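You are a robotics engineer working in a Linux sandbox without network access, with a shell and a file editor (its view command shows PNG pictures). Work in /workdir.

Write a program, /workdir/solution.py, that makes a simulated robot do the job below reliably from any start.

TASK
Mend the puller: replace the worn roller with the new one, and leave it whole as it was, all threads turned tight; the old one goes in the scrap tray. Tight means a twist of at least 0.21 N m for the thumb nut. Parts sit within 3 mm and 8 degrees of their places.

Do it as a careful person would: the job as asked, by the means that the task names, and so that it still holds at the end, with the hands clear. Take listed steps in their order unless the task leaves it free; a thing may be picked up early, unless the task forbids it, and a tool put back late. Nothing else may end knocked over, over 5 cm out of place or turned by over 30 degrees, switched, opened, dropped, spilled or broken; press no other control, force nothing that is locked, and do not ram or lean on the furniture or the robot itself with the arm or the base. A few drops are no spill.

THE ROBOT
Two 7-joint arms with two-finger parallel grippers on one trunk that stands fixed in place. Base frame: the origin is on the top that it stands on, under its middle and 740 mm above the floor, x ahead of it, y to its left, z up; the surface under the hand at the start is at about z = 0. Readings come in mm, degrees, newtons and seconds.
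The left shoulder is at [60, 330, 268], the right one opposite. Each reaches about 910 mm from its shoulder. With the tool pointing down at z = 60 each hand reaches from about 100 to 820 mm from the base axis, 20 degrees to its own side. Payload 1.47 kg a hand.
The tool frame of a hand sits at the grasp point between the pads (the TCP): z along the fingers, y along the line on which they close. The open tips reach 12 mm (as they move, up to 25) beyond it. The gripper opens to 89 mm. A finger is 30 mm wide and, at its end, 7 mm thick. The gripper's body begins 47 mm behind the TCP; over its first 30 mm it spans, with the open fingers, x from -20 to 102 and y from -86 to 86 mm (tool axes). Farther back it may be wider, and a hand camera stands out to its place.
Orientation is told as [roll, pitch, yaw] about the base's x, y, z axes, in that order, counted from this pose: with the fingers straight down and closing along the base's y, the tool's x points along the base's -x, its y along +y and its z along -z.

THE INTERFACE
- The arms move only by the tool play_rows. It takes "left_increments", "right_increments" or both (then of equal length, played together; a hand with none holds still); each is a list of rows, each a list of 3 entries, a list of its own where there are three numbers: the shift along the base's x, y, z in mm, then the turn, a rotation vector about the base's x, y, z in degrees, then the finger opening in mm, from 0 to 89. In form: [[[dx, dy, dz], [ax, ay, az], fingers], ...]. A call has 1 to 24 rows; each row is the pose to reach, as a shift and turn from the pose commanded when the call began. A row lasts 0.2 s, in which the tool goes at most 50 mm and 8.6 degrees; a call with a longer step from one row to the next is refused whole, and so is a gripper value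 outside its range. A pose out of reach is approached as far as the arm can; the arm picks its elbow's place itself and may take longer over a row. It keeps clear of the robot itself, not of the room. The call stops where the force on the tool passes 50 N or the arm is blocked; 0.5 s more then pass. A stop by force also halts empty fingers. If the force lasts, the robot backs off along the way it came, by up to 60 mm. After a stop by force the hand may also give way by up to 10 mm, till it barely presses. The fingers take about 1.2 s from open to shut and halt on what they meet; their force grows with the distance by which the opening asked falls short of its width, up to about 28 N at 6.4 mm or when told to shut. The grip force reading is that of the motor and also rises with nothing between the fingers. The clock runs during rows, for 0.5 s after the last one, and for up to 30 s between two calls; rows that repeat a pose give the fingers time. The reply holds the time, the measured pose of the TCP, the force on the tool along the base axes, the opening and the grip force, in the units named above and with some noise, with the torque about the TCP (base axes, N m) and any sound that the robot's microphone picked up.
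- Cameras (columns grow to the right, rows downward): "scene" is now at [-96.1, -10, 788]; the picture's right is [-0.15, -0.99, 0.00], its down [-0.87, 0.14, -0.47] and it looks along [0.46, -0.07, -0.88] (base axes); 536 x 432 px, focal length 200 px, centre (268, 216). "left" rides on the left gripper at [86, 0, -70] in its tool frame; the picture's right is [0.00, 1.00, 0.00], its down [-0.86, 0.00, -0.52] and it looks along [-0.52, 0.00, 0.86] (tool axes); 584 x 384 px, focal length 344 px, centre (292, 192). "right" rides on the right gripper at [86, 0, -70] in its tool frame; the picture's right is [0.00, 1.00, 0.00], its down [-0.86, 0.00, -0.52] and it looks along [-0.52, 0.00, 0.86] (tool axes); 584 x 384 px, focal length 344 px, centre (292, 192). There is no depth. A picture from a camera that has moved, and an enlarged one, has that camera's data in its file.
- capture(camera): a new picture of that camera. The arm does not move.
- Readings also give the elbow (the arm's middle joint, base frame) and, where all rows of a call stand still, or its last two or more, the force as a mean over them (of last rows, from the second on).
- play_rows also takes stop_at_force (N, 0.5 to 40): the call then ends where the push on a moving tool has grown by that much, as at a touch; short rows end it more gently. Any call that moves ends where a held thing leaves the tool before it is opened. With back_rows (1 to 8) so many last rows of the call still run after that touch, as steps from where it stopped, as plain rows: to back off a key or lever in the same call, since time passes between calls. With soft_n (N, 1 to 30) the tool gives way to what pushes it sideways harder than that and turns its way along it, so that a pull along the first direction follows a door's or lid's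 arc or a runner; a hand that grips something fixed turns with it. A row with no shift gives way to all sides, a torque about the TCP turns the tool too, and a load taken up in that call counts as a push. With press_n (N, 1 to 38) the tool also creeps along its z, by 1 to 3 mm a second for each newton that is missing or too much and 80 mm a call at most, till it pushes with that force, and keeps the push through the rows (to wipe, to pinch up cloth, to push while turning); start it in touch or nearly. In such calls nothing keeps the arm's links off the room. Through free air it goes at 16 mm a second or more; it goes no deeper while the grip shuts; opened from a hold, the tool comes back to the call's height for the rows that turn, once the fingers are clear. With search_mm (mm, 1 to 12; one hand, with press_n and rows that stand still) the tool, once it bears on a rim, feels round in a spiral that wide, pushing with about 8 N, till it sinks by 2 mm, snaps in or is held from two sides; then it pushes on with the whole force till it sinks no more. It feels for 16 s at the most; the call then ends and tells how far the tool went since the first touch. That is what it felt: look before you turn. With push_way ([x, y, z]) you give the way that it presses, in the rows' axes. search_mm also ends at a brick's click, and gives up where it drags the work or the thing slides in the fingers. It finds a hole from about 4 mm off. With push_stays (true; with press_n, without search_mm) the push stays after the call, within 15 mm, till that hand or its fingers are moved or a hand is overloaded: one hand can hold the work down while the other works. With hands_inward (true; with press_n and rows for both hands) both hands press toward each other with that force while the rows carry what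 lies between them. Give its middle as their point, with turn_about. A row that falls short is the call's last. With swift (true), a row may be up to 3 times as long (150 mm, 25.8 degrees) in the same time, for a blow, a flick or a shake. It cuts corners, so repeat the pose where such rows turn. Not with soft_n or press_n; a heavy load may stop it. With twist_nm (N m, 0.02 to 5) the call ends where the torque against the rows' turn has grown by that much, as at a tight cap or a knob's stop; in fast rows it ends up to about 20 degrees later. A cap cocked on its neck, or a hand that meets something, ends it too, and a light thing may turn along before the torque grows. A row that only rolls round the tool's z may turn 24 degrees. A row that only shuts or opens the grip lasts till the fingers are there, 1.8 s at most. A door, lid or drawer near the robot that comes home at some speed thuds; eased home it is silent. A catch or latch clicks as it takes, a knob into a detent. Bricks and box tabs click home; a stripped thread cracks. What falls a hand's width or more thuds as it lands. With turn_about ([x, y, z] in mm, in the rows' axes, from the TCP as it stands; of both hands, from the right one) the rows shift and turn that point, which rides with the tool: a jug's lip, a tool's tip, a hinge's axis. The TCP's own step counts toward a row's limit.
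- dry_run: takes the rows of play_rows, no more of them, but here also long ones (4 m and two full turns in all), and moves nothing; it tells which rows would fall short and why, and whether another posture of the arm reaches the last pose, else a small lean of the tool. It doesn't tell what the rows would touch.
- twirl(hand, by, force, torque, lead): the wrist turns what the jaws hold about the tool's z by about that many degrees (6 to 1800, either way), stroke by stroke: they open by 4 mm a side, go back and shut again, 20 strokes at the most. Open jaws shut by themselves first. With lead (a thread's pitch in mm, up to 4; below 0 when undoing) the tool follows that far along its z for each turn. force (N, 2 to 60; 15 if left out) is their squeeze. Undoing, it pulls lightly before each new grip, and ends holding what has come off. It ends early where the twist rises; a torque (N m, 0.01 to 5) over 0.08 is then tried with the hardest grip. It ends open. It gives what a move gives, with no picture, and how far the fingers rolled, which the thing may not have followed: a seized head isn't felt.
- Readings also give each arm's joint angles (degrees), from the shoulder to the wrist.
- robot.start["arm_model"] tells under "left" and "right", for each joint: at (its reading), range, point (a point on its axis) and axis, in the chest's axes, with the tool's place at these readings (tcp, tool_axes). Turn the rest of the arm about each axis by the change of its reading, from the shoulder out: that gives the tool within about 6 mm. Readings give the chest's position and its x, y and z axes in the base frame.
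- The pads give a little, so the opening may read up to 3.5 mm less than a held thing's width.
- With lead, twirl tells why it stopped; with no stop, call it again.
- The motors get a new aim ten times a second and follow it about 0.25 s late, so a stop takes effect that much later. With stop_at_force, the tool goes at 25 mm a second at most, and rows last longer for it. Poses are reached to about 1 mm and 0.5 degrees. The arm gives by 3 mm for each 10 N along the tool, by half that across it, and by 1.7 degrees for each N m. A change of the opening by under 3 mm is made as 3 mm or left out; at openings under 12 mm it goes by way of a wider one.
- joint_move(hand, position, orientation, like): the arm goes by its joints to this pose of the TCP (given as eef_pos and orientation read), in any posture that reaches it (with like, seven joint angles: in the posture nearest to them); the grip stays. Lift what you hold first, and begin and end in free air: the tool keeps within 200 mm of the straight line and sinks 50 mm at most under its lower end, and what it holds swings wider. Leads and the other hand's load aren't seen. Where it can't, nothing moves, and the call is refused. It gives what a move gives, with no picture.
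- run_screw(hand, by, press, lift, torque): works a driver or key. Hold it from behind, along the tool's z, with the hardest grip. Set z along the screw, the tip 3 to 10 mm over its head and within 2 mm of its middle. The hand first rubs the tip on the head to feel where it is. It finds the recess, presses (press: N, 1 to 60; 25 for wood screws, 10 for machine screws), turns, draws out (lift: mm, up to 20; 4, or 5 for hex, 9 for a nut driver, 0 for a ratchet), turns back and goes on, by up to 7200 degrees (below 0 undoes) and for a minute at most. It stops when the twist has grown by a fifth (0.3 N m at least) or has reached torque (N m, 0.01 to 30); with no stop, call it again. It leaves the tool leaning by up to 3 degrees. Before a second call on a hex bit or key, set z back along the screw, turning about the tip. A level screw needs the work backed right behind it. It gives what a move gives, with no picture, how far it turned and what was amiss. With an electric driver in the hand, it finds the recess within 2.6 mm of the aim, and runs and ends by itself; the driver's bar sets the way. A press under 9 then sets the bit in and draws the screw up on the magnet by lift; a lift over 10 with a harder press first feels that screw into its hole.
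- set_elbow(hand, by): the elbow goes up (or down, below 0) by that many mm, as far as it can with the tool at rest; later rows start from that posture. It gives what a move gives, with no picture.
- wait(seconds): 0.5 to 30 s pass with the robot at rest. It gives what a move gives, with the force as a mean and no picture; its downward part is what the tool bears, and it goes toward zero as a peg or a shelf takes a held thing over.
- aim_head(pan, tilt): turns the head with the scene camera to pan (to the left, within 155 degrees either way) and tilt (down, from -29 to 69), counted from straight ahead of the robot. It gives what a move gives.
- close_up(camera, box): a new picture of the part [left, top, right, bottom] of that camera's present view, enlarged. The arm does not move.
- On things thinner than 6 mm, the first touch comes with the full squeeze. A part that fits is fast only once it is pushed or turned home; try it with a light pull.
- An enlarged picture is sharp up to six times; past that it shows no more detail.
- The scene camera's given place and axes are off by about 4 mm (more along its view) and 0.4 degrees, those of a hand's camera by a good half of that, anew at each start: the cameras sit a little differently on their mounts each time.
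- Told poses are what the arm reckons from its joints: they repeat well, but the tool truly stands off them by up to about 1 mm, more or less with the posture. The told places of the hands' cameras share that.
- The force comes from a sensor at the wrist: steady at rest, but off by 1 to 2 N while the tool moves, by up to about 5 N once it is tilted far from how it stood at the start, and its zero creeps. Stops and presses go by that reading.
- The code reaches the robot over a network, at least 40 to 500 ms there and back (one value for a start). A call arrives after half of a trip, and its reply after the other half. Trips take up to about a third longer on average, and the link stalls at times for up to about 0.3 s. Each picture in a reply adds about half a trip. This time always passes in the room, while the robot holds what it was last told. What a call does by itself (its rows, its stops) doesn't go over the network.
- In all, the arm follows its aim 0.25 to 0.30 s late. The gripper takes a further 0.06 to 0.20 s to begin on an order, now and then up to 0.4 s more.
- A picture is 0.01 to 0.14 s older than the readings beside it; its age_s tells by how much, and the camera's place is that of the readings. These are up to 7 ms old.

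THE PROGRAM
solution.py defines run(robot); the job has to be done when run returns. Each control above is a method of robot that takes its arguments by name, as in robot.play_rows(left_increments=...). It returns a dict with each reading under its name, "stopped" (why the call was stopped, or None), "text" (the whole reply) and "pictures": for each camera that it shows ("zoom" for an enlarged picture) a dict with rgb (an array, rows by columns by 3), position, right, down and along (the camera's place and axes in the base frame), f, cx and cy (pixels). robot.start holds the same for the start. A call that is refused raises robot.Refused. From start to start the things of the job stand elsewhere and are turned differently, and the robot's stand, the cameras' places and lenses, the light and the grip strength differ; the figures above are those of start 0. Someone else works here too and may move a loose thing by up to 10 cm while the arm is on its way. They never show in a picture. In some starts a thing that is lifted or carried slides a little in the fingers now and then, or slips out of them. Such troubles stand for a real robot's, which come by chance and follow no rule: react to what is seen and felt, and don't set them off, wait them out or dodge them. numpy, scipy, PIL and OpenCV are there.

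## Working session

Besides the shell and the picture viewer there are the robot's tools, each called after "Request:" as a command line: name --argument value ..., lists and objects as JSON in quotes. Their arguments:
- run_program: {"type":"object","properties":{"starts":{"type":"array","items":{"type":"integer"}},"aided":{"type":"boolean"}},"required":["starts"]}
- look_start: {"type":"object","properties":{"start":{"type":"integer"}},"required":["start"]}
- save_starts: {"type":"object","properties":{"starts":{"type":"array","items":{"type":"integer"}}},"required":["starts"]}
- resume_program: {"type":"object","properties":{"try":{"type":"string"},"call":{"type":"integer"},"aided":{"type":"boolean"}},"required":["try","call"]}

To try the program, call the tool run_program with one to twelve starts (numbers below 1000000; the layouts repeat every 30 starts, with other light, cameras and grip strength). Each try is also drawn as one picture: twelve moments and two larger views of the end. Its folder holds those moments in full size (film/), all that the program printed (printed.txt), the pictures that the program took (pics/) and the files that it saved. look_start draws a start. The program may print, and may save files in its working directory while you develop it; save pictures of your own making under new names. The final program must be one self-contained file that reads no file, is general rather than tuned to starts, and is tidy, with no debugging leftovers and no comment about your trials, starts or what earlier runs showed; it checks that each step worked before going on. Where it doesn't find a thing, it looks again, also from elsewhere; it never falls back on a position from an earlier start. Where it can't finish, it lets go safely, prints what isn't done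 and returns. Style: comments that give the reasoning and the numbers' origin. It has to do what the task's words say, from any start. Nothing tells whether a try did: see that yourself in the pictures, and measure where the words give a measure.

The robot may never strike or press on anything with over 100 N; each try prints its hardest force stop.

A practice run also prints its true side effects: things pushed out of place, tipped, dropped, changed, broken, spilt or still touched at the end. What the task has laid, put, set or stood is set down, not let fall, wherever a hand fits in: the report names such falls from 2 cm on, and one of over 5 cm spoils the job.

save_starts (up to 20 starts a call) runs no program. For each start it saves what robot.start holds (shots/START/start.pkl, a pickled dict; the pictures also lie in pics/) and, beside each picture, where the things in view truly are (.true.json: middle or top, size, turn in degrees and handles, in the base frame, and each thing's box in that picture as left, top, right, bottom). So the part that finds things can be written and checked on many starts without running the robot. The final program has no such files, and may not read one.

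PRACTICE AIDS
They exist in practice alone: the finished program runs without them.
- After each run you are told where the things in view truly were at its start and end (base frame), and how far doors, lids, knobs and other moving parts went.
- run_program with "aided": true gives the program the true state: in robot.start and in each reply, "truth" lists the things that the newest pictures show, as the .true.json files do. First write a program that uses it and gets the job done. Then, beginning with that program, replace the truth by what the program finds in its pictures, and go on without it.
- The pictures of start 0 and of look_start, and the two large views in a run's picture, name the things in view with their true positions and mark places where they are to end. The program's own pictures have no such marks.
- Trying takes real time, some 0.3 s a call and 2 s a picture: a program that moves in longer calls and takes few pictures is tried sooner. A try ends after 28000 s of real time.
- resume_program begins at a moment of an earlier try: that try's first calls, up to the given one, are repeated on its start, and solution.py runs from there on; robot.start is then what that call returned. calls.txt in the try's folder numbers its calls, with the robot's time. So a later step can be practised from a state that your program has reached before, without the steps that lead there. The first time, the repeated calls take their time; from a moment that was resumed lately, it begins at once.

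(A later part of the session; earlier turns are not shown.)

```bash
cd /workdir && ls && cat build.sh && wc -l src/* && cat src/a_head.py src/b_geom.py src/c_parts.py
```

```text
build.sh
dev
e1.py
e10.py
e2.py
e3.py
e4.py
e5.py
e6.py
e7.py
e8.py
e9.py
lib0.py
mk.sh
mont.py
old
pics
pp.sh
runs
shots
solution.py
src
start0
tools_list.py
view
#!/bin/bash
cd /workdir
cat src/[a-z]_*.py > solution.py
[ "$1" != final ] && cat dev/harness.py >> solution.py
[ -n "$2" ] && cat $2 >> solution.py
python -c "import ast;ast.parse(open('solution.py').read())" && wc -l solution.py
python dev/lint.py
   16 src/a_head.py
   82 src/b_geom.py
  151 src/c_parts.py
  309 src/d_vision.py
  306 src/e_arm.py
  709 src/f_job.py
 1573 total
"""Mend the film puller: nuts off, bridge off, worn roller to the scrap tray, new roller on,
bridge on, nuts on and tight.

Lengths are in mm and angles in degrees, in the base frame unless said otherwise. The robot
stands on the bench, so the bench is z = 0. Only the sizes of the parts are built in; every
place is measured in pictures.
"""
import contextlib
import functools
import itertools
from dataclasses import dataclass

import cv2
import numpy as np
from scipy.spatial.transform import Rotation


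# ------------------------------------------------------------------------------ geometry

UP = np.array([0.0, 0.0, 1.0])


def spin(angle):
    """The turn by this angle about the vertical."""
    return Rotation.from_euler("z", angle, degrees=True)


def pitch(angle):
    """The turn by this angle about y, the line on which the fingers close."""
    return Rotation.from_euler("y", angle, degrees=True)


def wrap(angle, period=360.0):
    """The angle's equivalent that is nearest to zero."""
    return (angle + period / 2) % period - period / 2


def gap(a, b):
    """Distance between two points as seen from above."""
    return float(np.hypot(a[0] - b[0], a[1] - b[1]))


@dataclass
class Pose:
    """A place and a turn. A part's origin is the middle of its top face, z out of that face.

    A hand's origin is the TCP and its turn is the orientation as the robot tells it, so its
    z points up the wrist, its fingers close along y and its camera stands out towards -x.
    """
    at: np.ndarray
    turn: Rotation

    @staticmethod
    def level(x, y, z, yaw=0.0):
        return Pose(np.array([x, y, z], float), spin(yaw))

    @property
    def yaw(self):
        x = self.turn.apply([1, 0, 0])
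        return float(np.degrees(np.arctan2(x[1], x[0])))

    @property
    def axis(self):
        return self.turn.apply(UP)

    @property
    def tilt(self):
        return float(np.degrees(np.arccos(np.clip(self.axis[2], -1, 1))))

    def __mul__(self, other):
        return Pose(self.place(other.at), self.turn * other.turn)

    def inverse(self):
        return Pose(-self.turn.inv().apply(self.at), self.turn.inv())

    def place(self, points):
        return self.turn.apply(points) + self.at

    def raised(self, by):
        return Pose(self.at + by * UP, self.turn)

    def at_height(self, z):
        return self.raised(z - self.at[2])

    def back(self, by):
        """Drawn back along its own z."""
        return Pose(self.at + by * self.axis, self.turn)

    def spun(self, angle):
        """Turned about its own z."""
        return Pose(self.at, self.turn * spin(angle))

    def nudged(self, step):
        """Shifted by step[:3] and turned by the rotation vector step[3:], in base axes."""
        return Pose(self.at + step[:3], Rotation.from_rotvec(step[3:], degrees=True) * self.turn)


ORIGIN = Pose.level(0, 0, 0)

# ------------------------------------------------------------------------------ the parts
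# Sizes are measured in enlarged pictures. An outline is an array of edge samples, each a point
# and the edge's direction there, in the part's own frame.

STUD_X, SHAFT_X = 72.0, 23.0        # along the bridge, from its middle
BRIDGE_TOP, ROLLER_TOP, NUT_TOP = 94.0, 82.0, 110.0     # heights in the whole puller
TRAY_FLOOR, PLATE_TOP = 4.0, 11.0
PITCH = 1.25                        # M8, right-handed


def arc(radius, z=0.0, x=0.0, count=32, start=0.0, sweep=360.0):
    a = np.radians(start + sweep * (np.arange(count) + 0.5) / count)
    c, s, one = np.cos(a), np.sin(a), np.ones(count)
    return np.c_[x + radius * c, radius * s, z * one, -s, c, 0 * one]


def line(a, b, count):
    a, b = np.array(a, float), np.array(b, float)
    share = np.linspace(0.1, 0.9, count)[:, None]       # corners are blurred: keep off them
    return np.c_[a + share * (b - a), np.tile((b - a) / np.linalg.norm(b - a), (count, 1))]


def polygon(corners, spacing):
    sides = zip(corners, np.roll(corners, -1, 0))
    return np.vstack([line(a, b, max(3, int(np.linalg.norm(b - a) / spacing))) for a, b in sides])


def rectangle(length, width, z=0.0):
    return np.array([[x * length / 2, y * width / 2, z]
                     for x, y in ((1, 1), (-1, 1), (-1, -1), (1, -1))])


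@dataclass(eq=False)
class Shape:
    """A part as it stands in the puller, or another form in which it can rest."""
    colour: str
    face: np.ndarray        # outline of the top face
    body: np.ndarray        # points whose hull is the part
    symmetry: float         # it looks the same after this turn; 0 for a round part
    upright = ORIGIN

    def outline(self, eye):
        return self.face

    @property
    def top(self):
        """The shape with only its top face's edges, which are the sharpest and never hidden."""
        return Shape(self.colour, self.face, self.body, self.symmetry)

    def turned_like(self, pose, other):
        """Of the poses that look the same as this one, that with the yaw nearest to the other's."""
        turn = wrap(other.yaw - pose.yaw)
        return pose.spun(turn - wrap(turn, self.symmetry) if self.symmetry else turn)

    def agrees(self, pose, other):
        """Whether two sightings can be of one pose; either may be 4 mm and 15 degrees off."""
        turn = wrap(self.turned_like(pose, other).yaw - other.yaw)
        return gap(pose.at, other.at) < 8 and abs(turn) <= 30

    def pillars(self, pose):
        """Upright cylinders (x, y, radius, top) that stand for it: one, or a fence of them."""
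        if self.symmetry < 180:
            return [(*pose.at[:2], self.radius + 2, pose.at[2])]
        halves = np.maximum(np.abs(self.body[:, :2]).max(0) - 6, 0)
        xs, ys = (np.linspace(-half, half, int(half / 7) + 2) for half in halves)
        return [(*pose.place([x, y, 0])[:2], 8, pose.at[2])
                for x in xs for y in ys if abs(x) == xs[-1] or abs(y) == ys[-1]]

    @property
    def lies(self):
        return abs(self.upright.axis[2]) < 0.5

    @property
    def grip_turns(self):
        """The turns of the hand at which the fingers can close on it."""
        return range(0, 360, self.symmetry or 30)

    @property
    def height(self):
        return -self.body[:, 2].min()

    @property
    def radius(self):
        return np.hypot(self.body[:, 0], self.body[:, 1]).max()


class Round(Shape):
    """A part given by its rims (radius, z) from the top down and the marks on either end, pitched
    over by an angle. On its side, its origin is over its middle and its top is towards -x."""

    def __init__(self, colour, rims, marks, symmetry=0, angle=0):
        self.rims, self.marks = np.array(rims, float), marks
        points = np.vstack([marks[:1]] + [arc(r, z, count=20, start=-9) for r, z in rims])[:, :3]
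        turned = pitch(angle).apply(points)
        middle = (turned.min(0) + turned.max(0)) / 2
        self.upright = Pose(-np.r_[middle[:2], turned[:, 2].max()], pitch(angle))
        super().__init__(colour, np.vstack([arc(*rims[0], count=40), marks]),
                         turned + self.upright.at, symmetry)

    @property
    def grip_turns(self):
        return range(0, 360, 90) if self.lies else super().grip_turns

    def outline(self, eye):
        """What shows from there of the rims, the marks and the lines where the sides turn away."""
        eye = self.upright.inverse().place(eye)
        radii, heights = self.rims.T
        edges = [arc(r, z) for r, z in self.rims]
        edges.append(self.marks + [0, 0, 0 if eye[2] > 0 else heights[-1], 0, 0, 0])
        for r, upper, lower in zip(np.maximum(radii[:-1], radii[1:]), heights, heights[1:]):
            half = np.arccos(r / max(gap(eye, ORIGIN.at), r))
            for angle in np.degrees(np.arctan2(eye[1], eye[0]) + np.array([half, -half])):
                rim = spin(angle).apply([r, 0, 0])
                edges.append(line(rim + upper * UP, rim + lower * UP, int(upper - lower) // 3))
        edges = np.vstack(edges)
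        rays = eye - edges[:, :3]
        rays /= np.linalg.norm(rays, axis=1, keepdims=True)
        x, y, z = (edges[:, None, :3] + np.arange(1, 30)[:, None] * rays[:, None]).T
        hidden = np.hypot(x, y) < np.interp(-z, -heights, radii, 0, 0) - 0.3
        edges = edges[~hidden.any(0)]
        return np.c_[self.upright.place(edges[:, :3]), self.upright.turn.apply(edges[:, 3:])]


class Heap(Shape):
    """The rough bulk of a part that has fallen against something and so fits no other form."""
    grip_turns = range(0, 360, 30)


# A nut is a knurled disc on a collar. A roller's two ends are alike, and so are the bridge's faces.
NUT_RIMS, BORE = [(14.05, 0), (15.2, -10.2), (9, -12), (9, -16)], arc(4.15, count=24)
ROLLER_RIMS, HUB = [(21, -0.45), (22, -60)], arc(12.05, count=40)
HEXAGON = polygon(arc(6.9, count=6, start=-30)[:, :3], 1.1)
NUT = Round("brass", NUT_RIMS, BORE)
ROLLER = Round("red", ROLLER_RIMS, np.vstack([HUB, HEXAGON]), 60)
BAR = np.vstack([polygon(rectangle(172, 30), 4)] +
                [arc(5.45, x=x, count=24) for x in (-SHAFT_X, SHAFT_X)])
BRIDGE = Shape("blue", np.vstack([BAR] + [arc(4.6, x=x, count=24) for x in (-STUD_X, STUD_X)]),
               np.vstack([rectangle(length, 30, z) for length in (172, 124, 74, 24)
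                          for z in (0, -10)]), 180)
# The whole puller from above: the nuts stand on the bridge and hide its ends.
PULLER = Shape("blue", np.vstack([BAR[np.abs(BAR[:, 0]) < 50]] +
                                 [NUT.face + [x, 0, 16, 0, 0, 0] for x in (-STUD_X, STUD_X)]),
               np.vstack([rectangle(110, 30, z) for z in (0, -10)]), 180)
TRAY = Shape("brass", polygon(rectangle(150, 120), 5),
             np.vstack([rectangle(144, 114, z) for z in (0, -40)]), 180)
# How each can rest on the bench; a quarter turn leads from one form to the one before it.
FORMS = {NUT: [NUT, Round("brass", NUT_RIMS, BORE, 360, -90),
               Round("brass", NUT_RIMS, BORE, 0, 180)],
         ROLLER: [ROLLER, Round("red", ROLLER_RIMS, HUB, 180, -90)],
         BRIDGE: [BRIDGE], TRAY: [TRAY]}
```

```bash
cd /workdir && cat src/e_arm.py
```

```text
# ------------------------------------------------------------------------------ moving

CLEAR = 122.0       # a carried part's underside passes 12 mm over the puller
HOVER = 180.0       # the TCP's height for a look round; the whole puller is then in the picture
PARKED = 330.0      # over the leaflet's top
TIPS = 25.0         # the fingers reach this far beyond the TCP
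TOUCH = 4.0         # N; twice the force reading's error in motion
FIRM = 11.0         # N; more than a roller's friction on its hexagon, half of what the grip holds
GIVE = 0.15         # mm a newton, by which the arm yields across the tool


class Failure(Exception):
    """A step cannot be done."""


class OutOfReach(Failure):
    """The arm has fallen short of a pose."""


class Dropped(Exception):
    """The part that is the argument is not in the fingers, where it should be."""


@dataclass
class Grip:
    part: "Part"
    form: Shape             # in which it is to be set down
    held: Pose              # the pose of that form in the hand's frame
    width: float            # between the fingers

    @property
    def opening(self):
        """With 6 mm to spare a side; a heap is less well known."""
        return min(self.width + (20 if isinstance(self.form, Heap) else 12), 89)


class Arm:
    """One arm. Rows count from the commanded pose, so that is kept here as the aim."""

    def __init__(self, robot, side):
        self.robot, self.side = robot, side
        self.sign = 1 if side == "left" else -1
        self.reply = robot.start
        self.shoulder = np.add(self.reply["chest position"],
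                               self.reply["arm_model"][side]["point"][0])
        self.aim = self.pose
        self.opening = 89.0
        self.load = None            # the grip on what it holds
        self.parked = None          # the shoulder's swivel while it is parked
        self.mount = np.zeros(6)    # the camera's error

    def read(self, name):
        return np.array(self.reply[f"{self.side}_{name}"], float)

    @property
    def pose(self):
        return Pose(self.read("eef_pos"),
                    Rotation.from_euler("xyz", self.read("orientation"), degrees=True))

    @property
    def stride(self):
        """A row's length. A load goes at 100 mm a second, so as not to fly far if it slips."""
        return 20 if self.load else 35

    def polar(self, at):
        x, y = at[:2] - self.shoulder[:2]
        return np.hypot(x, y), np.degrees(np.arctan2(y, x))

    def wrist(self, pose):
        """The hand's yaw from the line out of the shoulder. The last joint is in the middle of
        its range at 180 and cannot pass through 0."""
        return (pose.yaw - self.polar(pose.at)[1]) % 360

    def hand_at(self, at, wrist):
        return Pose.level(*at, self.polar(at)[1] + wrist)

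    def along(self, pose):
        """The hand's pose there with the fingers closing across its x, the easier way round."""
        hands = [Pose.level(*pose.at, pose.yaw + turn) for turn in (0, 180)]
        return min(hands, key=lambda hand: abs(self.wrist(hand) - 180))

    def route(self, start, goal):
        """Poses a row apart on a nearly straight line that keeps off the arm's own foot, turning
        the way that the wrist can."""
        def coordinates(pose, wrist):
            lean = (spin(-pose.yaw) * pose.turn).as_rotvec(degrees=True)
            return np.r_[pose.at, self.polar(pose.at)[1], wrist, lean]

        def trace(count):
            poses = []
            for *at, bearing, wrist, a, b, c in np.linspace(first, last, count + 1):
                radius = max(gap(at, self.shoulder), nearest)
                x, y, _ = self.shoulder + spin(bearing).apply([radius, 0, 0])
                lean = ORIGIN.nudged([0, 0, 0, a, b, c])
                poses.append(Pose.level(x, y, at[2], bearing + wrist) * lean)
            return poses

        joint = 180 + self.sign * self.read("joint angles")[6]
        first = coordinates(start, joint + wrap(self.wrist(start) - joint))
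        last = coordinates(goal, self.wrist(goal))
        nearest = min(gap(start.at, self.shoulder), gap(goal.at, self.shoulder), 300)
        trial = trace(20)
        legs = [a.inverse() * b for a, b in zip(trial, trial[1:])]
        rows = max(max(np.linalg.norm(leg.at) / self.stride, np.degrees(leg.turn.magnitude()) / 7.5)
                   for leg in legs)
        return trace(int(20 * rows) + 1)[1:]

    def steps(self, poses):
        """The poses as shifts and rotation vectors from the aim, running on past half a turn."""
        steps, last = [], np.zeros(3)
        for pose in poses:
            turn = (pose.turn * self.aim.turn.inv()).as_rotvec(degrees=True)
            if np.linalg.norm(turn - last) > 180:
                turn *= 1 - 360 / np.linalg.norm(turn)
            steps.append(np.r_[pose.at - self.aim.at, turn])
            last = turn
        return steps

    def rows(self, steps):
        return {f"{self.side}_increments":
                [[step[:3].tolist(), step[3:].tolist(), float(self.opening)] for step in steps]}

    def play(self, steps, **options):
        """Plays the steps (shift and rotation vector each) and tells why they stopped, if so."""
        self.reply = self.robot.play_rows(**self.rows(steps), **options)
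        self.aim, self.parked = self.aim.nudged(steps[-1]), None
        if self.reply["stopped"] or np.linalg.norm(self.aim.at - self.pose.at) > 5:
            self.aim = self.pose
        if self.load and not self.holds(self.load):
            part, self.load = self.load.part, None
            raise Dropped(part)
        return self.reply["stopped"]

    def holds(self, grip):
        return -6 < self.read("grip_width") - grip.width < 3    # the pads give up to 3.5 mm

    def reaches(self, goals):
        """Whether the arm can go through these poses in turn."""
        routes = [self.route(a, b) for a, b in zip([self.aim] + goals, goals)]
        skip = sum(map(len, routes)) // (24 - len(routes)) + 1
        poses = [pose for route in routes for pose in route[::-skip][::-1]]
        try:
            return "fall short" not in self.robot.dry_run(**self.rows(self.steps(poses)))["text"]
        except self.robot.Refused:
            return False

    def go(self, *goals):
        """A move through free air."""
        for goal in goals:
            poses = self.route(self.aim, goal)
            for first in range(0, len(poses), 24):
                stopped = self.play(self.steps(poses[first:first + 24]))
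                if stopped:
                    raise Failure(f"the {self.side} arm was {stopped}")
                miss = self.steps(poses[first:first + 24][-1:])[0] - self.steps([self.pose])[0]
                if np.linalg.norm(miss) > 5:
                    self.aim = self.pose
                    raise OutOfReach(f"the {self.side} arm does not reach {goal.at.round()}")
            # Each move lands 0.3 mm off at random, so readings only nudge the aim.
            self.aim = self.aim.nudged(0.3 * self.steps([self.pose])[0])

    def follow(self, way, *then):
        """Goes this way if it is in reach, with the poses to come then; tells whether it has."""
        if not self.reaches(way + list(then)):
            return False
        try:
            self.go(*way)
        except OutOfReach:      # at the edge of the reach a dry run can be wrong
            return False
        if self.aim.tilt > 20 and self.read("elbow")[2] < 400:  # the forearm would sweep the bench
            self.reply = self.robot.set_elbow(hand=self.side, by=200)
        return True

    def rise(self, z=HOVER):
        """Goes straight up to that height, or as far as the arm reaches."""
        by = z - self.aim.at[2]
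        if by > 2:
            marks = np.linspace(0, by, int(by / self.stride) + 2)[1:]
            stopped = self.play([np.r_[mark * UP, 0, 0, 0] for mark in marks])
            if stopped:
                raise Failure(f"the {self.side} arm was {stopped}")

    def park(self, swivel=0.0):
        """Out to the side and out of the head camera's way, in the arm's usual posture.

        The upper arm stands upright there, so the first joint can turn on by the swivel while
        the third turns back. That swings the shoulder's housing away from the other arm's work.
        """
        out = spin(70 * self.sign).apply([440, 0, PARKED])
        place = self.hand_at(self.shoulder * [1, 1, 0] + out, 180)
        if self.parked is None:
            self.rise(PARKED)
            self.follow([place])    # where the joints have wound up, they find their own way
        if self.parked != swivel:
            with contextlib.suppress(self.robot.Refused):       # any posture will do at a pinch
                self.reply = self.robot.joint_move(
                    hand=self.side, position=place.at.tolist(), orientation=[0, 0, place.yaw],
                    like=[-70 - swivel, 0, swivel, 100, 0, 80, 0])
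            self.aim, self.parked = self.pose, swivel

    def feel(self, way, slow=0.0, force=TOUCH):
        """Moves by this shift, the last slow mm at 5 mm a second; tells what stopped it, if so."""
        length = np.linalg.norm(way)
        fast = max(length - slow, 0)
        marks = np.r_[np.linspace(0, fast, int(np.ceil(fast / 45)) + 1)[1:],
                      np.linspace(fast, length, min(int(np.ceil(length - fast)), 18) + 1)[1:]]
        steps = [np.r_[way * mark / length, 0, 0, 0] for mark in marks]
        return self.play(steps, stop_at_force=force) if steps else None

    def give_way(self):
        """Follows a push from the side, such as a pin's on a part that slides along it."""
        self.play([np.r_[GIVE * self.read("contact_force")[:2], 0, 0, 0, 0]])

    def sink(self, goal, slow=0.0, beyond=0.0, way=-UP, force=TOUCH):
        """Goes along the way as far as the goal, and feels on for beyond mm; tells how far
        short of the goal the hand was held up.

        A stop may be only a chamfer pushing the part aside, so the hand gives way and goes on
        for as long as it gains.
        """
        left = (goal.at - self.pose.at) @ way
        while True:
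            length = (goal.at - self.aim.at) @ way + beyond
            stopped = self.feel(length * way, slow + beyond, force)
            before, left = left, (goal.at - self.pose.at) @ way
            if not stopped or "blocked" in stopped or left < 1 or before - left < 0.7:
                return left
            self.give_way()

    def creep(self, goal):
        """Sinks along the fingers at 11 mm a second; tells how far short the hand was held up.
        Unlike the pads, the links are hard, and strike with nearly 4 N for each mm a second."""
        for back in np.arange(0, max((self.aim.at - goal.at) @ goal.axis - 1, 1), 40)[::-1]:
            short = self.sink(goal.back(back), 40, way=-goal.axis)
            if short > 2:
                break
        return short + back

    def roll(self, angle, rise=0.0, **options):
        """Turns the hand about the vertical, at the 24 degrees a row that pure rolls may take."""
        count = int(abs(angle) / 23.9) + 1
        return self.play([np.array([0, 0, rise, 0, 0, angle]) * (k + 1) / count
                          for k in range(count)], **options)

    def fingers(self, opening):
        self.load = None
        if opening != self.opening:
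            self.opening = opening
            self.play([np.zeros(6)])

    def grip(self, grip):
        """Shuts the fingers; opens them again if they meet something else or nothing."""
        self.fingers(0.0)
        if isinstance(grip.form, Heap) and self.read("grip_width") > 7:     # the bridge is 10 thick
            grip.width = float(self.read("grip_width"))
        if self.holds(grip):
            self.load = grip
        else:
            self.fingers(grip.opening)
        return self.load is not None

    def let_go(self):
        self.fingers(self.load.opening)
        self.rise()

    def view(self):
        return View(self.robot.capture(camera=self.side)["pictures"][self.side], self.mount)


def enlarge(robot, camera, view, pose, radius):
    """A close-up of the part of the camera's whole view that shows this much round the pose."""
    pixels = view.project(pose.place(rectangle(2 * radius, 2 * radius)))
    middle = (pixels.min(0) + pixels.max(0)) / 2
    half = view.size / 2 * np.clip((np.ptp(pixels, axis=0) / view.size).max(), 1 / 6, 1)
    middle = np.clip(middle, half, view.size - half)
    box = [int(round(value)) for value in (*(middle - half), *(middle + half))]
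    return View(robot.close_up(camera=camera, box=box)["pictures"]["zoom"], view.mount)


def above(hand):
    """The hand drawn back along its fingers to the height for a look round."""
    return hand.back((HOVER - hand.at[2]) / hand.axis[2])


@functools.cache
def hand_points(opening):
    """Points that fill the fingers, which thicken towards their links, the camera, the gripper's
    body and the wrist, whose joint stands 76 mm to whichever side the forearm comes from."""
    boxes = [((-15, 15), opening / 2 + 8 + 0.4 * (z + TIPS), (z, z)) for z in range(-25, 56, 10)]
    boxes += [((-20, 20), opening / 2 + 41, (55, 80)), ((-102, -20), 30, (50, 110)),
              ((-45, 45), 52, (80, 200)), ((-105, 105), 105, (210, 280))]
    return np.array([point for x, half, z in boxes for point in itertools.product(*[
        np.linspace(a, b, 1 + int(np.ceil((b - a) / max(12, z[0] / 6))))
        for a, b in (x, (-half, half), z)])])


def clearance(points, pillars):
    """The least distance between the points and the upright pillars (x, y, radius, top), up to
    100 mm; below zero where they meet."""
    near = pillars[np.all(np.abs(pillars[:, :2] - points[:, :2].mean(0))
                          < np.ptp(points[:, :2], axis=0) + pillars[:, 2:3] + 100, axis=1)]
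    x, y, z = points.T[..., None]
    beside = np.hypot(x - near[:, 0], y - near[:, 1]) - near[:, 2]
    return np.maximum(beside, z - near[:, 3]).min(initial=100)
```

```bash
cd /workdir && cat src/f_job.py
```

```text
# ------------------------------------------------------------------------------ the job

TRIES = 6
STROKE, STROKE_FROM = 230.0, 65.0       # the wrist's sweep for a nut keeps 40 degrees off its stops
STROKE_RISE = PITCH * STROKE / 360
THREAD = 7.0                            # a nut rests this far over its seat where its thread starts
PIN_TOPS = {NUT: 108.0, BRIDGE: 108.0, ROLLER: 92.0}    # of the studs and the shaft
# The nuts need 0.21 N m. One that was turned to a reading of 0.3 holds 0.25, and the fingers
# slip from about 0.4 on; the second figure is for a weak grip.
TORQUES = (0.36, 0.36, 0.29, 0.29)
# Lean and slide of the hand, for a part that lies awkwardly; the camera bars leans beyond -45.
STANCES = [(lean, 0) for lean in (0, 15, -15, 30, -30, 45, -45, 60)] + [(0, 1), (0, -1)]
# What to try where a part is held up: its holes have 1 mm of play, the roller's hexagon 7 degrees.
SHIFTS = [np.r_[point, 0, 0, 0] for radius in (1, 2) for point in arc(radius, count=6)[:, :3]]
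TWISTS = [np.r_[0, 0, 0, 0, 0, sign * angle] for angle in range(5, 31, 5) for sign in (1, -1)]


@dataclass(eq=False)
class Part:
    name: str
    shape: Shape
    depth: float = 0        # of a grip's middle under the top face
    seat: Pose = None       # its place in the puller's frame
    scrap: bool = False     # then it need not be stood up if it has fallen over
    lift: float = 0         # how far over its seat it was last seen on its pins
    pose: Pose = None       # where it was last seen loose; None in the puller or in a hand
    form: Shape = None      # how it rests there

    def grasp(self, pose, form, turn=0.0, lean=0.0, slide=0):
        """The hand's pose and the grip, with the hand turned and leant by so much on the part,
        and slid to one side or the other as far as its pads still hold.

        The tips go 12 mm past the grip's middle, or till 2 mm over what the part rests on; a
        leaning pad, 30 mm wide, takes the part nearer to its low corner.
        """
        turned = pose.spun(turn)
        length, width, _ = np.ptp(spin(-turn).apply(form.body), axis=0)
        depth = self.depth if form is self.shape else form.height / 2
        middle = Pose(pose.back(-depth).at, turned.turn * pitch(lean))
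        sine, _, cosine = pitch(lean).apply(UP)
        aside = 10 * sine + slide * max(12, length / 2 - 16)
        room = form.height - depth - 2 - abs(sine) * (15 - abs(aside))
        hand = middle * Pose.level(-aside, 0, TIPS - min(12, room / cosine))
        pose = form.turned_like(pose, turned)
        if isinstance(form, Heap):      # it is let go askew, which topples a bridge on its edge
            pose = Pose(pose.at, turned.turn * Rotation.from_euler("x", 25, degrees=True)
                        * spin(pose.yaw - turned.yaw))
        elif form is not self.shape and not self.scrap and lean <= 0 \
                and abs(wrap(pose.yaw - turned.yaw)) < 1:
            # From over its top end, the hand can give it a quarter turn towards upright.
            forms = FORMS[self.shape]
            form = forms[forms.index(form) - 1]
            pose = Pose(middle.at, turned.turn * pitch(-90)).back(form.height / 2)
        return hand, Grip(self, form, hand.inverse() * pose, width)


class Job:
    def __init__(self, robot):
        self.robot = robot
        self.arms = [Arm(robot, "left"), Arm(robot, "right")]
        self.main = None            # the arm on the tray's side works at the puller
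        self.puller = self.leaflet = None
        self.head_mount = np.zeros(6)
        self.kept_free = []         # pillars that keep a place for the bridge
        self.nuts = [Part("thumb nut", NUT, 8, Pose.level(x, 0, NUT_TOP - BRIDGE_TOP))
                     for x in (STUD_X, -STUD_X)]
        self.bridge = Part("bridge", BRIDGE, 5, ORIGIN)
        seat = Pose.level(SHAFT_X, 0, ROLLER_TOP - BRIDGE_TOP)
        self.worn = Part("worn roller", ROLLER, 20, seat, scrap=True)
        self.new = Part("new roller", ROLLER, 20, seat)
        self.tray = Part("scrap tray", TRAY)
        self.parts = self.nuts + [self.bridge, self.worn, self.new, self.tray]

    # ---- finding things

    def overview(self):
        """The head camera's whole view and a close-up of the bench, with the arms out of it."""
        for arm in self.arms:
            arm.park(arm.parked or 0)
        self.robot.aim_head(pan=0, tilt=62)     # looks at the middle of the bench
        whole = View(self.robot.capture(camera="scene")["pictures"]["scene"], self.head_mount)
        return whole, enlarge(self.robot, "scene", whole, Pose.level(400, 0, 0), 430)

    def on_leaflet(self, at):
        """Whether a thing seen there would be only one of the leaflet's drawings."""
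        if self.leaflet is None:
            return False
        along, behind, _ = self.leaflet.inverse().place(at)
        return behind > 10 and abs(along) < 210 + 0.25 * behind

    def others(self, part=None):
        """Form and pose of each other part whose place is known, loose or in the puller."""
        return [(other.form, other.pose) if other.pose else (other.shape, self.puller * other.seat)
                for other in self.parts
                if other is not part and (other.pose or other.seat and self.puller)]

    def could_be(self, part):
        """A test that tells this part from those that look like it."""
        twins = [pose.back(-form.height / 2).at for form, pose in self.others(part)
                 if form.colour == part.shape.colour and form is not TRAY]

        def accept(view, form, pose):
            middle = pose.back(-form.height / 2).at
            if self.on_leaflet(pose.at) or any(view.apart(middle, twin) < 18 for twin in twins):
                return False
            roller = pose * form.upright
            if part.shape is ROLLER and gap(roller.inverse().place(view.eye), ORIGIN.at) > 60:
                return (redness(view, roller, 30) < 0.5) == (part is self.worn)  # the black band
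            return True
        return accept

    def sightings(self, shape, top, known=()):
        """A camera, its view and a place there that has the part's colour: first from the head,
        then from the hands, which go over the bench for what the head cannot see."""
        def sifted(places):
            return [near for k, near in enumerate(places) if not self.on_leaflet(near.at)
                    and all(gap(near.at, earlier.at) > 20 for earlier in places[:k])][:6]

        whole, bench = self.overview()
        for near in sifted(patches(bench, shape, top, known) + patches(whole, shape, top, known)):
            yield "scene", whole, near
        for y, x in itertools.product((-80, 80, -240, 240, -400, 400), (200, 340, 480)):
            arm = self.arms[0 if y > 100 else 1]
            if self.visit(arm, arm.hand_at(np.array([x, y, PARKED]), 180)):
                view = arm.view()
                for near in sifted(patches(view, shape, top, known)):
                    yield arm.side, view, near

    def find(self, name, shape, top, accept=lambda *_: True):
        """The pose of something that stands upright, from one close-up of it."""
        for camera, view, near in self.sightings(shape, top):
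            close = enlarge(self.robot, camera, view, near, shape.radius + 60)
            found = recognise(close, [shape], near, 45, accept)
            if found:
                return found[1]
        raise Failure(f"the {name} is not to be found")

    def locate(self, part):
        part.form = part.shape
        part.pose = self.find(part.name, part.shape, part.shape.height, self.could_be(part))

    def search(self, part):
        """Finds a part that may have fallen or rolled, and how it rests: where it last was, at any
        patch of its colour that no known thing makes, in the tray, whose yellow hides a nut, or
        in the puller, between the rollers."""
        # The worn roller's orange can pass for red or brass. The places are good to 10 mm.
        known = [pose.place(form.body + 10 * np.sign(form.body - form.body.mean(0)))
                 for form, pose in self.others(part)
                 if part.shape is not BRIDGE and form.colour in (part.shape.colour, "red")]
        patched = (near for _, _, near in self.sightings(part.shape, part.shape.height, known))
        for near in itertools.chain([part.pose], patched, [self.tray.pose, self.puller]):
            found = near and self.examine(part, near.at_height(part.shape.height),
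                                          () if near is self.puller else known)
            if found:
                part.form, part.pose = found
                return
        raise Failure(f"the {part.name} is not to be found")

    def examine(self, part, near, known):
        """The form and pose on which two views of the place agree; else a heap there, or None."""
        views, accept = self.views_round(near), self.could_be(part)
        finds = [recognise(view, FORMS[part.shape], near, 90, accept) for view in views]
        for (form, a), (other, b) in itertools.combinations(filter(None, finds), 2):
            if form is other and form.agrees(a, b):
                return form, Pose((a.at + b.at) / 2, a.turn)
        return carve(views, part.shape, near, known)

    def views_round(self, near):
        """Close-ups of a place from up to three sides; the camera stands 170 mm out from it."""
        views = []
        arms = sorted(self.arms,
                      key=lambda arm: gap(arm.shoulder, near.at) - 300 * (arm is self.main))
        for arm, wrist in itertools.product(arms, (60, 180, 300, 240, 120)):
            hand = arm.hand_at(near.at_height(HOVER + 60).at, wrist) * Pose.level(-85, 0, 0)
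            if len(views) < 3 and all(abs(wrap(hand.yaw - view.hand.yaw)) > 45 for view in views) \
                    and self.visit(arm, hand):
                views.append(enlarge(self.robot, arm.side, arm.view(), near, 110))
        return views

    def look(self, arm, part):
        """Finds a loose part anew from above, as someone may have shifted it by 100 mm; tells
        whether it is seen, and rests as it was thought to."""
        view, near = arm.view(), part.pose.at_height(part.shape.height)
        found = recognise(view, FORMS[part.shape], near, 130, self.could_be(part))
        if found is None or found[0] is not part.form:
            return False
        pose = found[1]
        if part.form is ROLLER:         # the bore's corners need more pixels
            close = enlarge(self.robot, arm.side, view, pose, 30)
            pose = fit([close], ROLLER.top, pose, STANDING)[0]
        part.pose = part.form.turned_like(pose, part.pose)
        return True

    def look_close(self, arm, part):
        """Measures a loose part from just over it; tells whether it is still there. If it is
        partly hidden, its colour has to do for that."""
        view, form = arm.view(), part.form
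        if not isinstance(form, Heap):
            found = recognise(view, [form], part.pose, 10,
                              lambda view, form, pose: form.agrees(pose, part.pose))
            if found:
                part.pose = form.turned_like(found[1], part.pose)
                return True
        return view.share(form, part.pose) > 0.15

    def height_on_pins(self, view, part):
        """How far the part stands over its seat in the puller; None if it is not there."""
        seat = self.puller * part.seat
        pose = fit_height(view, part.shape, seat, range(0, 25, 4), ON_PINS)
        if pose is None:
            return None
        part.pose, part.lift = None, max(pose.at[2] - seat.at[2], 0)
        return part.lift

    def inspect(self, part):
        """Looks down at the part's seat, and tells its height there as above."""
        arm = self.main
        self.travel(arm, arm.along((self.puller * part.seat).at_height(HOVER)))
        return self.height_on_pins(arm.view(), part)

    def survey(self):
        """Finds everything roughly from the head, then the puller exactly from the hand."""
        whole, bench = self.overview()
        self.leaflet = find_leaflet(bench)
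        self.puller = rough = self.find("puller", PULLER, BRIDGE_TOP)
        self.locate(self.tray)
        self.locate(self.new)
        self.main = min(self.arms, key=lambda arm: gap(arm.shoulder, self.tray.pose.at))
        self.calibrate(self.main)
        # The head camera is up to 12 mm off at the bench; the puller tells by how much.
        error = self.puller.at - rough.at
        self.head_mount[:3] += whole.axes @ error
        for pose in (self.leaflet, self.tray.pose, self.new.pose):
            if pose:
                pose.at = pose.at + error
        # The bridge needs the most room, so its place is chosen before the nuts take theirs.
        _, grip = self.bridge.grasp(ORIGIN, BRIDGE)
        self.kept_free = BRIDGE.pillars(self.free_places(self.main, grip)[0] * grip.held)

    def calibrate(self, arm):
        """Fits the puller and the camera's mount together, from three sides.

        The mount's error turns with the hand and the puller does not, which tells them apart.
        The puller's x is made to point at the worn roller, the red one of the two.
        """
        middle = arm.along(self.puller.at_height(HOVER + 10))
        views, poses = [], []
        for turn in (-90, 0, 90):
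            if self.visit(arm, middle.spun(turn)):
                views.append(arm.view())
                pose = propose(views[-1], PULLER, self.puller, 30, 1)[0]
                poses.append(fit(views[-1:], PULLER, pose, STANDING)[0])
        if len(views) > 1:
            guess = Pose((poses[0].at + poses[-1].at) / 2, poses[0].turn)
            puller, mount, quality = fit(views, PULLER, guess, STANDING, MOUNT_ERROR,
                                         (6, 5, 4, 3, 2, 1.2, 0.8, 0.8))
        if len(views) < 2 or quality < 0.8:
            raise Failure("the puller cannot be measured")
        arm.mount = mount
        self.puller = max((puller, puller.spun(180)), key=lambda end: sum(
            redness(view, end * self.worn.seat, depth) for view in views for depth in (5, 50)))

    # ---- room for the hand

    def use(self, arm):
        self.arms[arm is self.arms[0]].park(100)
        if arm.parked:
            arm.park(0)
        return arm

    def pillars(self, but=None):
        """What stands on the bench, as upright cylinders (x, y, radius, top)."""
        rows = [(0, 0, 70, 130)] + [(*arm.shoulder[:2], 70, 130) for arm in self.arms]
        # Along the puller: base plate and tabs, posts, knurled roller, gear and shaft.
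        fixed = [(x, 43 if abs(x) < 90 else 16, PLATE_TOP) for x in range(-112, 113, 16)]
        fixed += [(x, 10, PIN_TOPS[NUT]) for x in (-STUD_X, STUD_X)]
        fixed += [(-SHAFT_X, 24, ROLLER_TOP), (SHAFT_X, 25, 22)]
        fixed += [(x, 8, PIN_TOPS[ROLLER]) for x in (-SHAFT_X, SHAFT_X)]
        if self.puller:
            rows += [(*self.puller.place([x, 0, 0])[:2], radius, top) for x, radius, top in fixed]
< truncated lines 283-378 >
...nd.back(50)) > 2 or not self.look_close(arm, part):
            return False
        hand, grip = part.grasp(part.pose, part.form, *stance)
        arm.go(hand.back(50))
        short = arm.creep(hand)
        if 3 <= short < 16 and doubtful:    # it may lie on something, like the base plate
            arm.go(arm.aim.back(4))
            short = 0
        return short < 3 and arm.grip(grip)

    def pick(self, part):
        """Grips a loose part and gives the arm that holds it."""
        failed = []
        if not self.look(self.approach(part, failed)[0], part):
            self.search(part)
        for _ in range(2 * TRIES):
            choice = self.approach(part, failed)
            arm = choice[0]
            if self.take(part, *choice, doubtful=len(failed) > 1 or isinstance(part.form, Heap)):
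                part.pose = None
                return arm
            failed.append(choice)
            arm.go(above(arm.aim))
            self.search(part)
        raise Failure(f"the {part.name} cannot be picked up")

    def set_down(self, arm, hand):
        """Lowers the load till it rests, and lets go; not if something holds it up early.

        A load may have slid down in the fingers, and a heap's underside is only guessed.
        """
        grip = arm.load
        doubt = 35 if isinstance(grip.form, Heap) else 0
        if arm.sink(hand, 12, 5 + doubt) > 15 + doubt:
            return False
        pose = arm.pose * grip.held
        grip.part.form = grip.form
        grip.part.pose = Pose.level(*pose.at[:2], grip.form.height, pose.yaw)
        arm.let_go()
        return True

    def put_down(self, arm):
        """Sets the load on a free place of the bench, if may be one that it gets to low down."""
        places = self.free_places(arm, arm.load)[:150]
        for _ in range(2):
            tried = []
            for detour, hand in itertools.product((25, PARKED), places):
                if all(gap(hand.at, other.at) > 30 or abs(wrap(hand.yaw - other.yaw)) > 30
                       for other in tried):
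                    way = self.way(arm, hand.raised(CLEAR))
                    if way[0].at[2] < max(hand.at[2] + CLEAR, arm.aim.at[2]) + detour:
                        tried.append(hand)
                        if arm.follow(way, hand) and self.set_down(arm, hand):
                            return
            arm.park()      # its usual posture may do better
        raise Failure(f"there is no room to put the {arm.load.part.name} down")

    def fetch(self, part):
        """Gets the part into a final grip, by way of a free place on the bench where need be."""
        for _ in range(TRIES):
            arm = self.pick(part) if part.pose else self.lift_off(part)
            if self.is_final(arm, arm.load):
                return arm
            self.put_down(arm)
        raise Failure(f"the {part.name} cannot be got into a good grip")

    # ---- taking apart

    def reach_down(self, part, yaw):
        """Brings the open fingers round a part in the puller, and gives the grip."""
        arm = self.main
        place = Pose.level(*(self.puller * part.seat).at, yaw).raised(part.lift)
        hand, grip = part.grasp(place, part.shape)
        self.travel(arm, hand.at_height(HOVER))
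        arm.fingers(grip.opening)
        arm.go(hand.raised(45))
        if arm.sink(hand, 5) > 2.5:
            raise Failure(f"the fingers do not get round the {part.name}")
        return grip

    def regrip(self, nut, wrist, height):
        """Lets the nut go, swings the hand back and grips again, height over the nut's seat."""
        arm = self.main
        hand, grip = nut.grasp(arm.hand_at((self.puller * nut.seat).at + height * UP, wrist), NUT)
        arm.fingers(grip.width + 10)
        if abs(wrist - arm.wrist(arm.aim)) > 3:
            arm.roll(wrist - arm.wrist(arm.aim), hand.at[2] - arm.aim.at[2])
        if np.linalg.norm(arm.aim.at - hand.at) > 0.3 or arm.aim.tilt > 0.3:
            arm.go(hand)
        if not arm.grip(grip):
            raise Dropped(nut)

    def unscrew(self, nut):
        """Turns the nut off in strokes, the hand rising with the thread, till a pull frees it."""
        arm = self.main
        self.reach_down(nut, arm.hand_at((self.puller * nut.seat).at, STROKE_FROM).yaw)
        height = min(nut.lift, THREAD)
        for stroke in range(25):    # 10 strokes do if the fingers never slip
            self.regrip(nut, STROKE_FROM, height)
            if stroke or height < THREAD - 1:   # one that has fallen back on needs only the pull
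                arm.roll(STROKE, STROKE_RISE)
                if abs(arm.read("moment")[2]) < 0.1:    # else it is still fast and they slipped
                    height = min(height + STROKE_RISE, THREAD + 0.5)
            if height > THREAD - 1:
                before = arm.read("contact_force")[2]
                arm.play([np.r_[2.5 * UP, 0, 0, 0]])    # against the thread that makes 8 N
                if before - arm.read("contact_force")[2] < 3:
                    return self.draw_off(arm)
        raise Failure("a thumb nut does not come off")

    def draw_off(self, arm):
        """Draws the load up till it is clear of its pins, giving way to them."""
        clear = CLEAR + arm.load.form.height - arm.load.held.at[2]
        for _ in range(TRIES):
            if not arm.feel((clear - arm.aim.at[2]) * UP):
                return arm
            arm.give_way()
        raise Failure(f"the {arm.load.part.name} sticks")

    def lift_off(self, part):
        if part.shape is NUT:
            return self.unscrew(part)
        if not self.main.grip(self.reach_down(part, self.main.along(self.puller).yaw)):
            raise Dropped(part)
        return self.draw_off(self.main)

    def take_off(self, part):
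        """Takes a part out of the puller; one that has slipped and leans on it is moved away."""
        if part.pose is None:
            self.put_down(self.lift_off(part))
        elif isinstance(part.form, Heap):
            self.put_down(self.pick(part))
        if part is self.bridge:
            self.kept_free = []

    def in_tray(self, part):
        middle = part.pose.back(-part.form.height / 2).at
        return np.all(np.abs(self.tray.pose.inverse().place(middle)[:2]) < TRAY.body[0, :2])

    def see_tray(self, arm):
        """Hovers over the tray's middle, wherever someone may have pushed it."""
        for _ in range(TRIES):
            hand = arm.along(self.tray.pose.at_height(HOVER))
            self.travel(arm, hand)
            if not self.look(arm, self.tray):
                self.locate(self.tray)
            elif gap(self.tray.pose.at, hand.at) < 12:
                return
        raise Failure("the scrap tray cannot be reached")

    def scrap(self, worn):
        """Sets the worn roller in the tray, and sees that the tray is still round it."""
        for _ in range(TRIES):
            try:
                arm = self.fetch(worn)
            except Failure:
                if worn.pose and self.in_tray(worn):    # it has slipped in, out of the fingers' way
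                    return
                raise
            self.see_tray(arm)
            floor = arm.aim.at_height(TRAY_FLOOR + arm.load.form.height - arm.load.held.at[2])
            if not self.set_down(arm, floor):
                self.put_down(arm)
            self.see_tray(arm)
            if self.in_tray(worn):
                return
        raise Failure("the worn roller cannot be set in the tray")

    # ---- putting together

    def in_hand(self, arm):
        """Measures anew how the load sits in the fingers; gives its pose, or None if not seen."""
        view, grip = arm.view(), arm.load
        guess = view.hand * grip.held
        if grip.form is not BRIDGE:
            view = enlarge(self.robot, arm.side, view, guess.raised(-3), grip.form.radius + 10)
        pose = fit_height(view, grip.form, guess, range(-12, 13, 3), IN_FINGERS)
        if pose:
            pose = grip.form.turned_like(pose, guess)
            grip.held = view.hand.inverse() * pose
        return pose

    def offer(self, part):
        """Fetches a part and lines it up over its pins; gives the hand's pose for its seat."""
        over = PIN_TOPS[part.shape] + 14 - ((self.puller * part.seat).at[2] - part.shape.height)
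        for _ in range(TRIES):
            arm = self.fetch(part)
            easy = (arm.hand_at((self.puller * part.seat).at, STROKE_FROM + STROKE)
                    if part.shape is NUT else arm.along(self.puller))
            seat = part.shape.turned_like(self.puller * part.seat, easy)
            hand = seat * arm.load.held.inverse()
            self.travel(arm, hand.at_height(CLEAR + part.shape.height - arm.load.held.at[2]))
            arm.sink(hand.raised(over))
            for _ in range(3):
                pose = self.in_hand(arm)
                if pose is None:
                    break
                miss = seat.at - pose.at
                turn = wrap(seat.yaw - pose.yaw) if part.shape.symmetry else 0
                hand = Pose.level(*(arm.aim.at + miss), arm.aim.yaw + turn)
                if gap(miss, ORIGIN.at) < 1.2:          # a third of that is this landing's scatter
                    return Pose(hand.at - 0.3 * miss * [1, 1, 0], hand.turn)
                arm.go(hand.raised(over))
            self.put_down(arm)          # it has tilted in the fingers: grip it afresh
            self.search(part)
        raise Failure(f"the {part.name} keeps sliding in the fingers")

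    def lower(self, seated, height, nudges, slow, beyond=0.0, force=TOUCH):
        """Lowers the load over its pins, to that height above the hand's pose for its seat.

        Where it is held up, and has not just slid in the fingers, it is lifted and nudged.
        """
        arm, goal = self.main, seated.raised(height)
        arm.go(goal.at_height(arm.aim.at[2]))
        for nudge in nudges:
            if arm.sink(goal, slow, beyond, force=force) < 2:
                return
            seen = self.height_on_pins(arm.view(), arm.load.part)
            if seen is not None and seen < height + 1.5:
                return
            arm.go(arm.aim.raised(3), goal.nudged(nudge).at_height(arm.aim.at[2] + 3))
        self.draw_off(arm)
        raise Failure(f"the {arm.load.part.name} does not go down")

    def check_seated(self, part):
        """One view gives a height to 2 mm; a part that hangs on its pins is 7 mm high or more."""
        height = self.inspect(part)
        if height is None:
            self.search(part)
        if height is None or height > 4:
            raise Failure(f"the {part.name} is not in its seat")

    def fit_roller(self, roller):
        hand = self.offer(roller)
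        self.lower(hand, 55, SHIFTS, 15)                # over the shaft's tip
        self.lower(hand, 10, TWISTS, 18, force=FIRM)    # onto the hexagon, its lowest 20 mm
        self.main.sink(hand, 10, 3, force=FIRM)
        self.main.let_go()
        self.check_seated(roller)

    def fit_bridge(self, bridge):
        self.lower(self.offer(bridge), 0, SHIFTS, 30, 3)
        self.main.let_go()
        self.check_seated(bridge)

    def screw_on(self, nut):
        arm, height = self.main, THREAD
        self.lower(self.offer(nut), THREAD, SHIFTS, 15, 3)
        for _ in range(25):
            stopped = arm.roll(-STROKE, -STROKE_RISE, twist_nm=0.1)
            height = max(height - STROKE_RISE, 0)
            if stopped:
                seen = self.height_on_pins(arm.view(), nut)
                if seen is not None and seen < 2:
                    self.tighten(arm, nut)
                    return self.check_seated(nut)
            self.regrip(nut, STROKE_FROM + STROKE, height)
        raise Failure("a thumb nut does not screw down")

    def tighten(self, arm, nut):
        for torque in TORQUES:
            self.regrip(nut, 240, 0)
            arm.reply = self.robot.twirl(hand=arm.side, by=90, force=28, torque=torque, lead=PITCH)
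            arm.aim, arm.opening = arm.pose, float(arm.read("grip_width"))
            if "rose to the torque" in arm.reply["text"]:
                return arm.let_go()
        raise Failure("a thumb nut does not get tight")

    # ---- the whole

    def empty_hands(self):
        """Lets go of what is held: in place if it is on its pins, else on the bench."""
        for arm in self.arms:
            if arm.load:
                part, pose = arm.load.part, arm.pose * arm.load.held
                if gap(pose.at, (self.puller * part.seat).at) < 4 \
                        and pose.at[2] - part.shape.height < PIN_TOPS[part.shape] - 4:
                    arm.let_go()
                    self.inspect(part)
                else:
                    self.put_down(arm)
            arm.fingers(arm.opening or 64)
            arm.rise()

    def attempt(self, step, *parts):
        """Does a step, and begins it again from the state that a mishap has left."""
        failures, lost, failed = 0, None, False
        for _ in range(2 * TRIES):
            try:
                self.empty_hands()
                for arm in self.arms if failed else ():
                    arm.park()          # that gives it its usual posture back
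                if lost and self.inspect(lost) is None:     # else it has dropped onto its pins
                    self.search(lost)
                lost, failed = None, False
                return step(*parts)
            except Dropped as dropped:
                lost, = dropped.args
            except (Failure, self.robot.Refused):
                failures, failed = failures + 1, True
                if failures == 3:
                    raise
        raise Failure("things keep slipping out of the fingers")

    def steps(self):
        first, second = self.nuts
        return [("find the parts", self.survey),
                ("take the first nut off", self.take_off, first),
                ("take the second nut off", self.take_off, second),
                ("take the bridge off", self.take_off, self.bridge),
                ("put the worn roller in the tray", self.scrap, self.worn),
                ("fit the new roller", self.fit_roller, self.new),
                ("fit the bridge", self.fit_bridge, self.bridge),
                ("screw the first nut tight", self.screw_on, first),
                ("screw the second nut tight", self.screw_on, second)]


def run(robot):
    job = Job(robot)
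    steps = job.steps()
    try:
        while steps:
            job.attempt(*steps[0][1:])
            steps.pop(0)
        print("The puller is mended.")
    except (Failure, robot.Refused) as trouble:
        print(f"Stopped, as {trouble}. Not done: " + "; ".join(step[0] for step in steps))
    for wind_up in [job.empty_hands] + [arm.park for arm in job.arms]:
        try:
            wind_up()
        except (Failure, Dropped, robot.Refused) as trouble:
            print(f"The hands are not clear: {trouble}")
```

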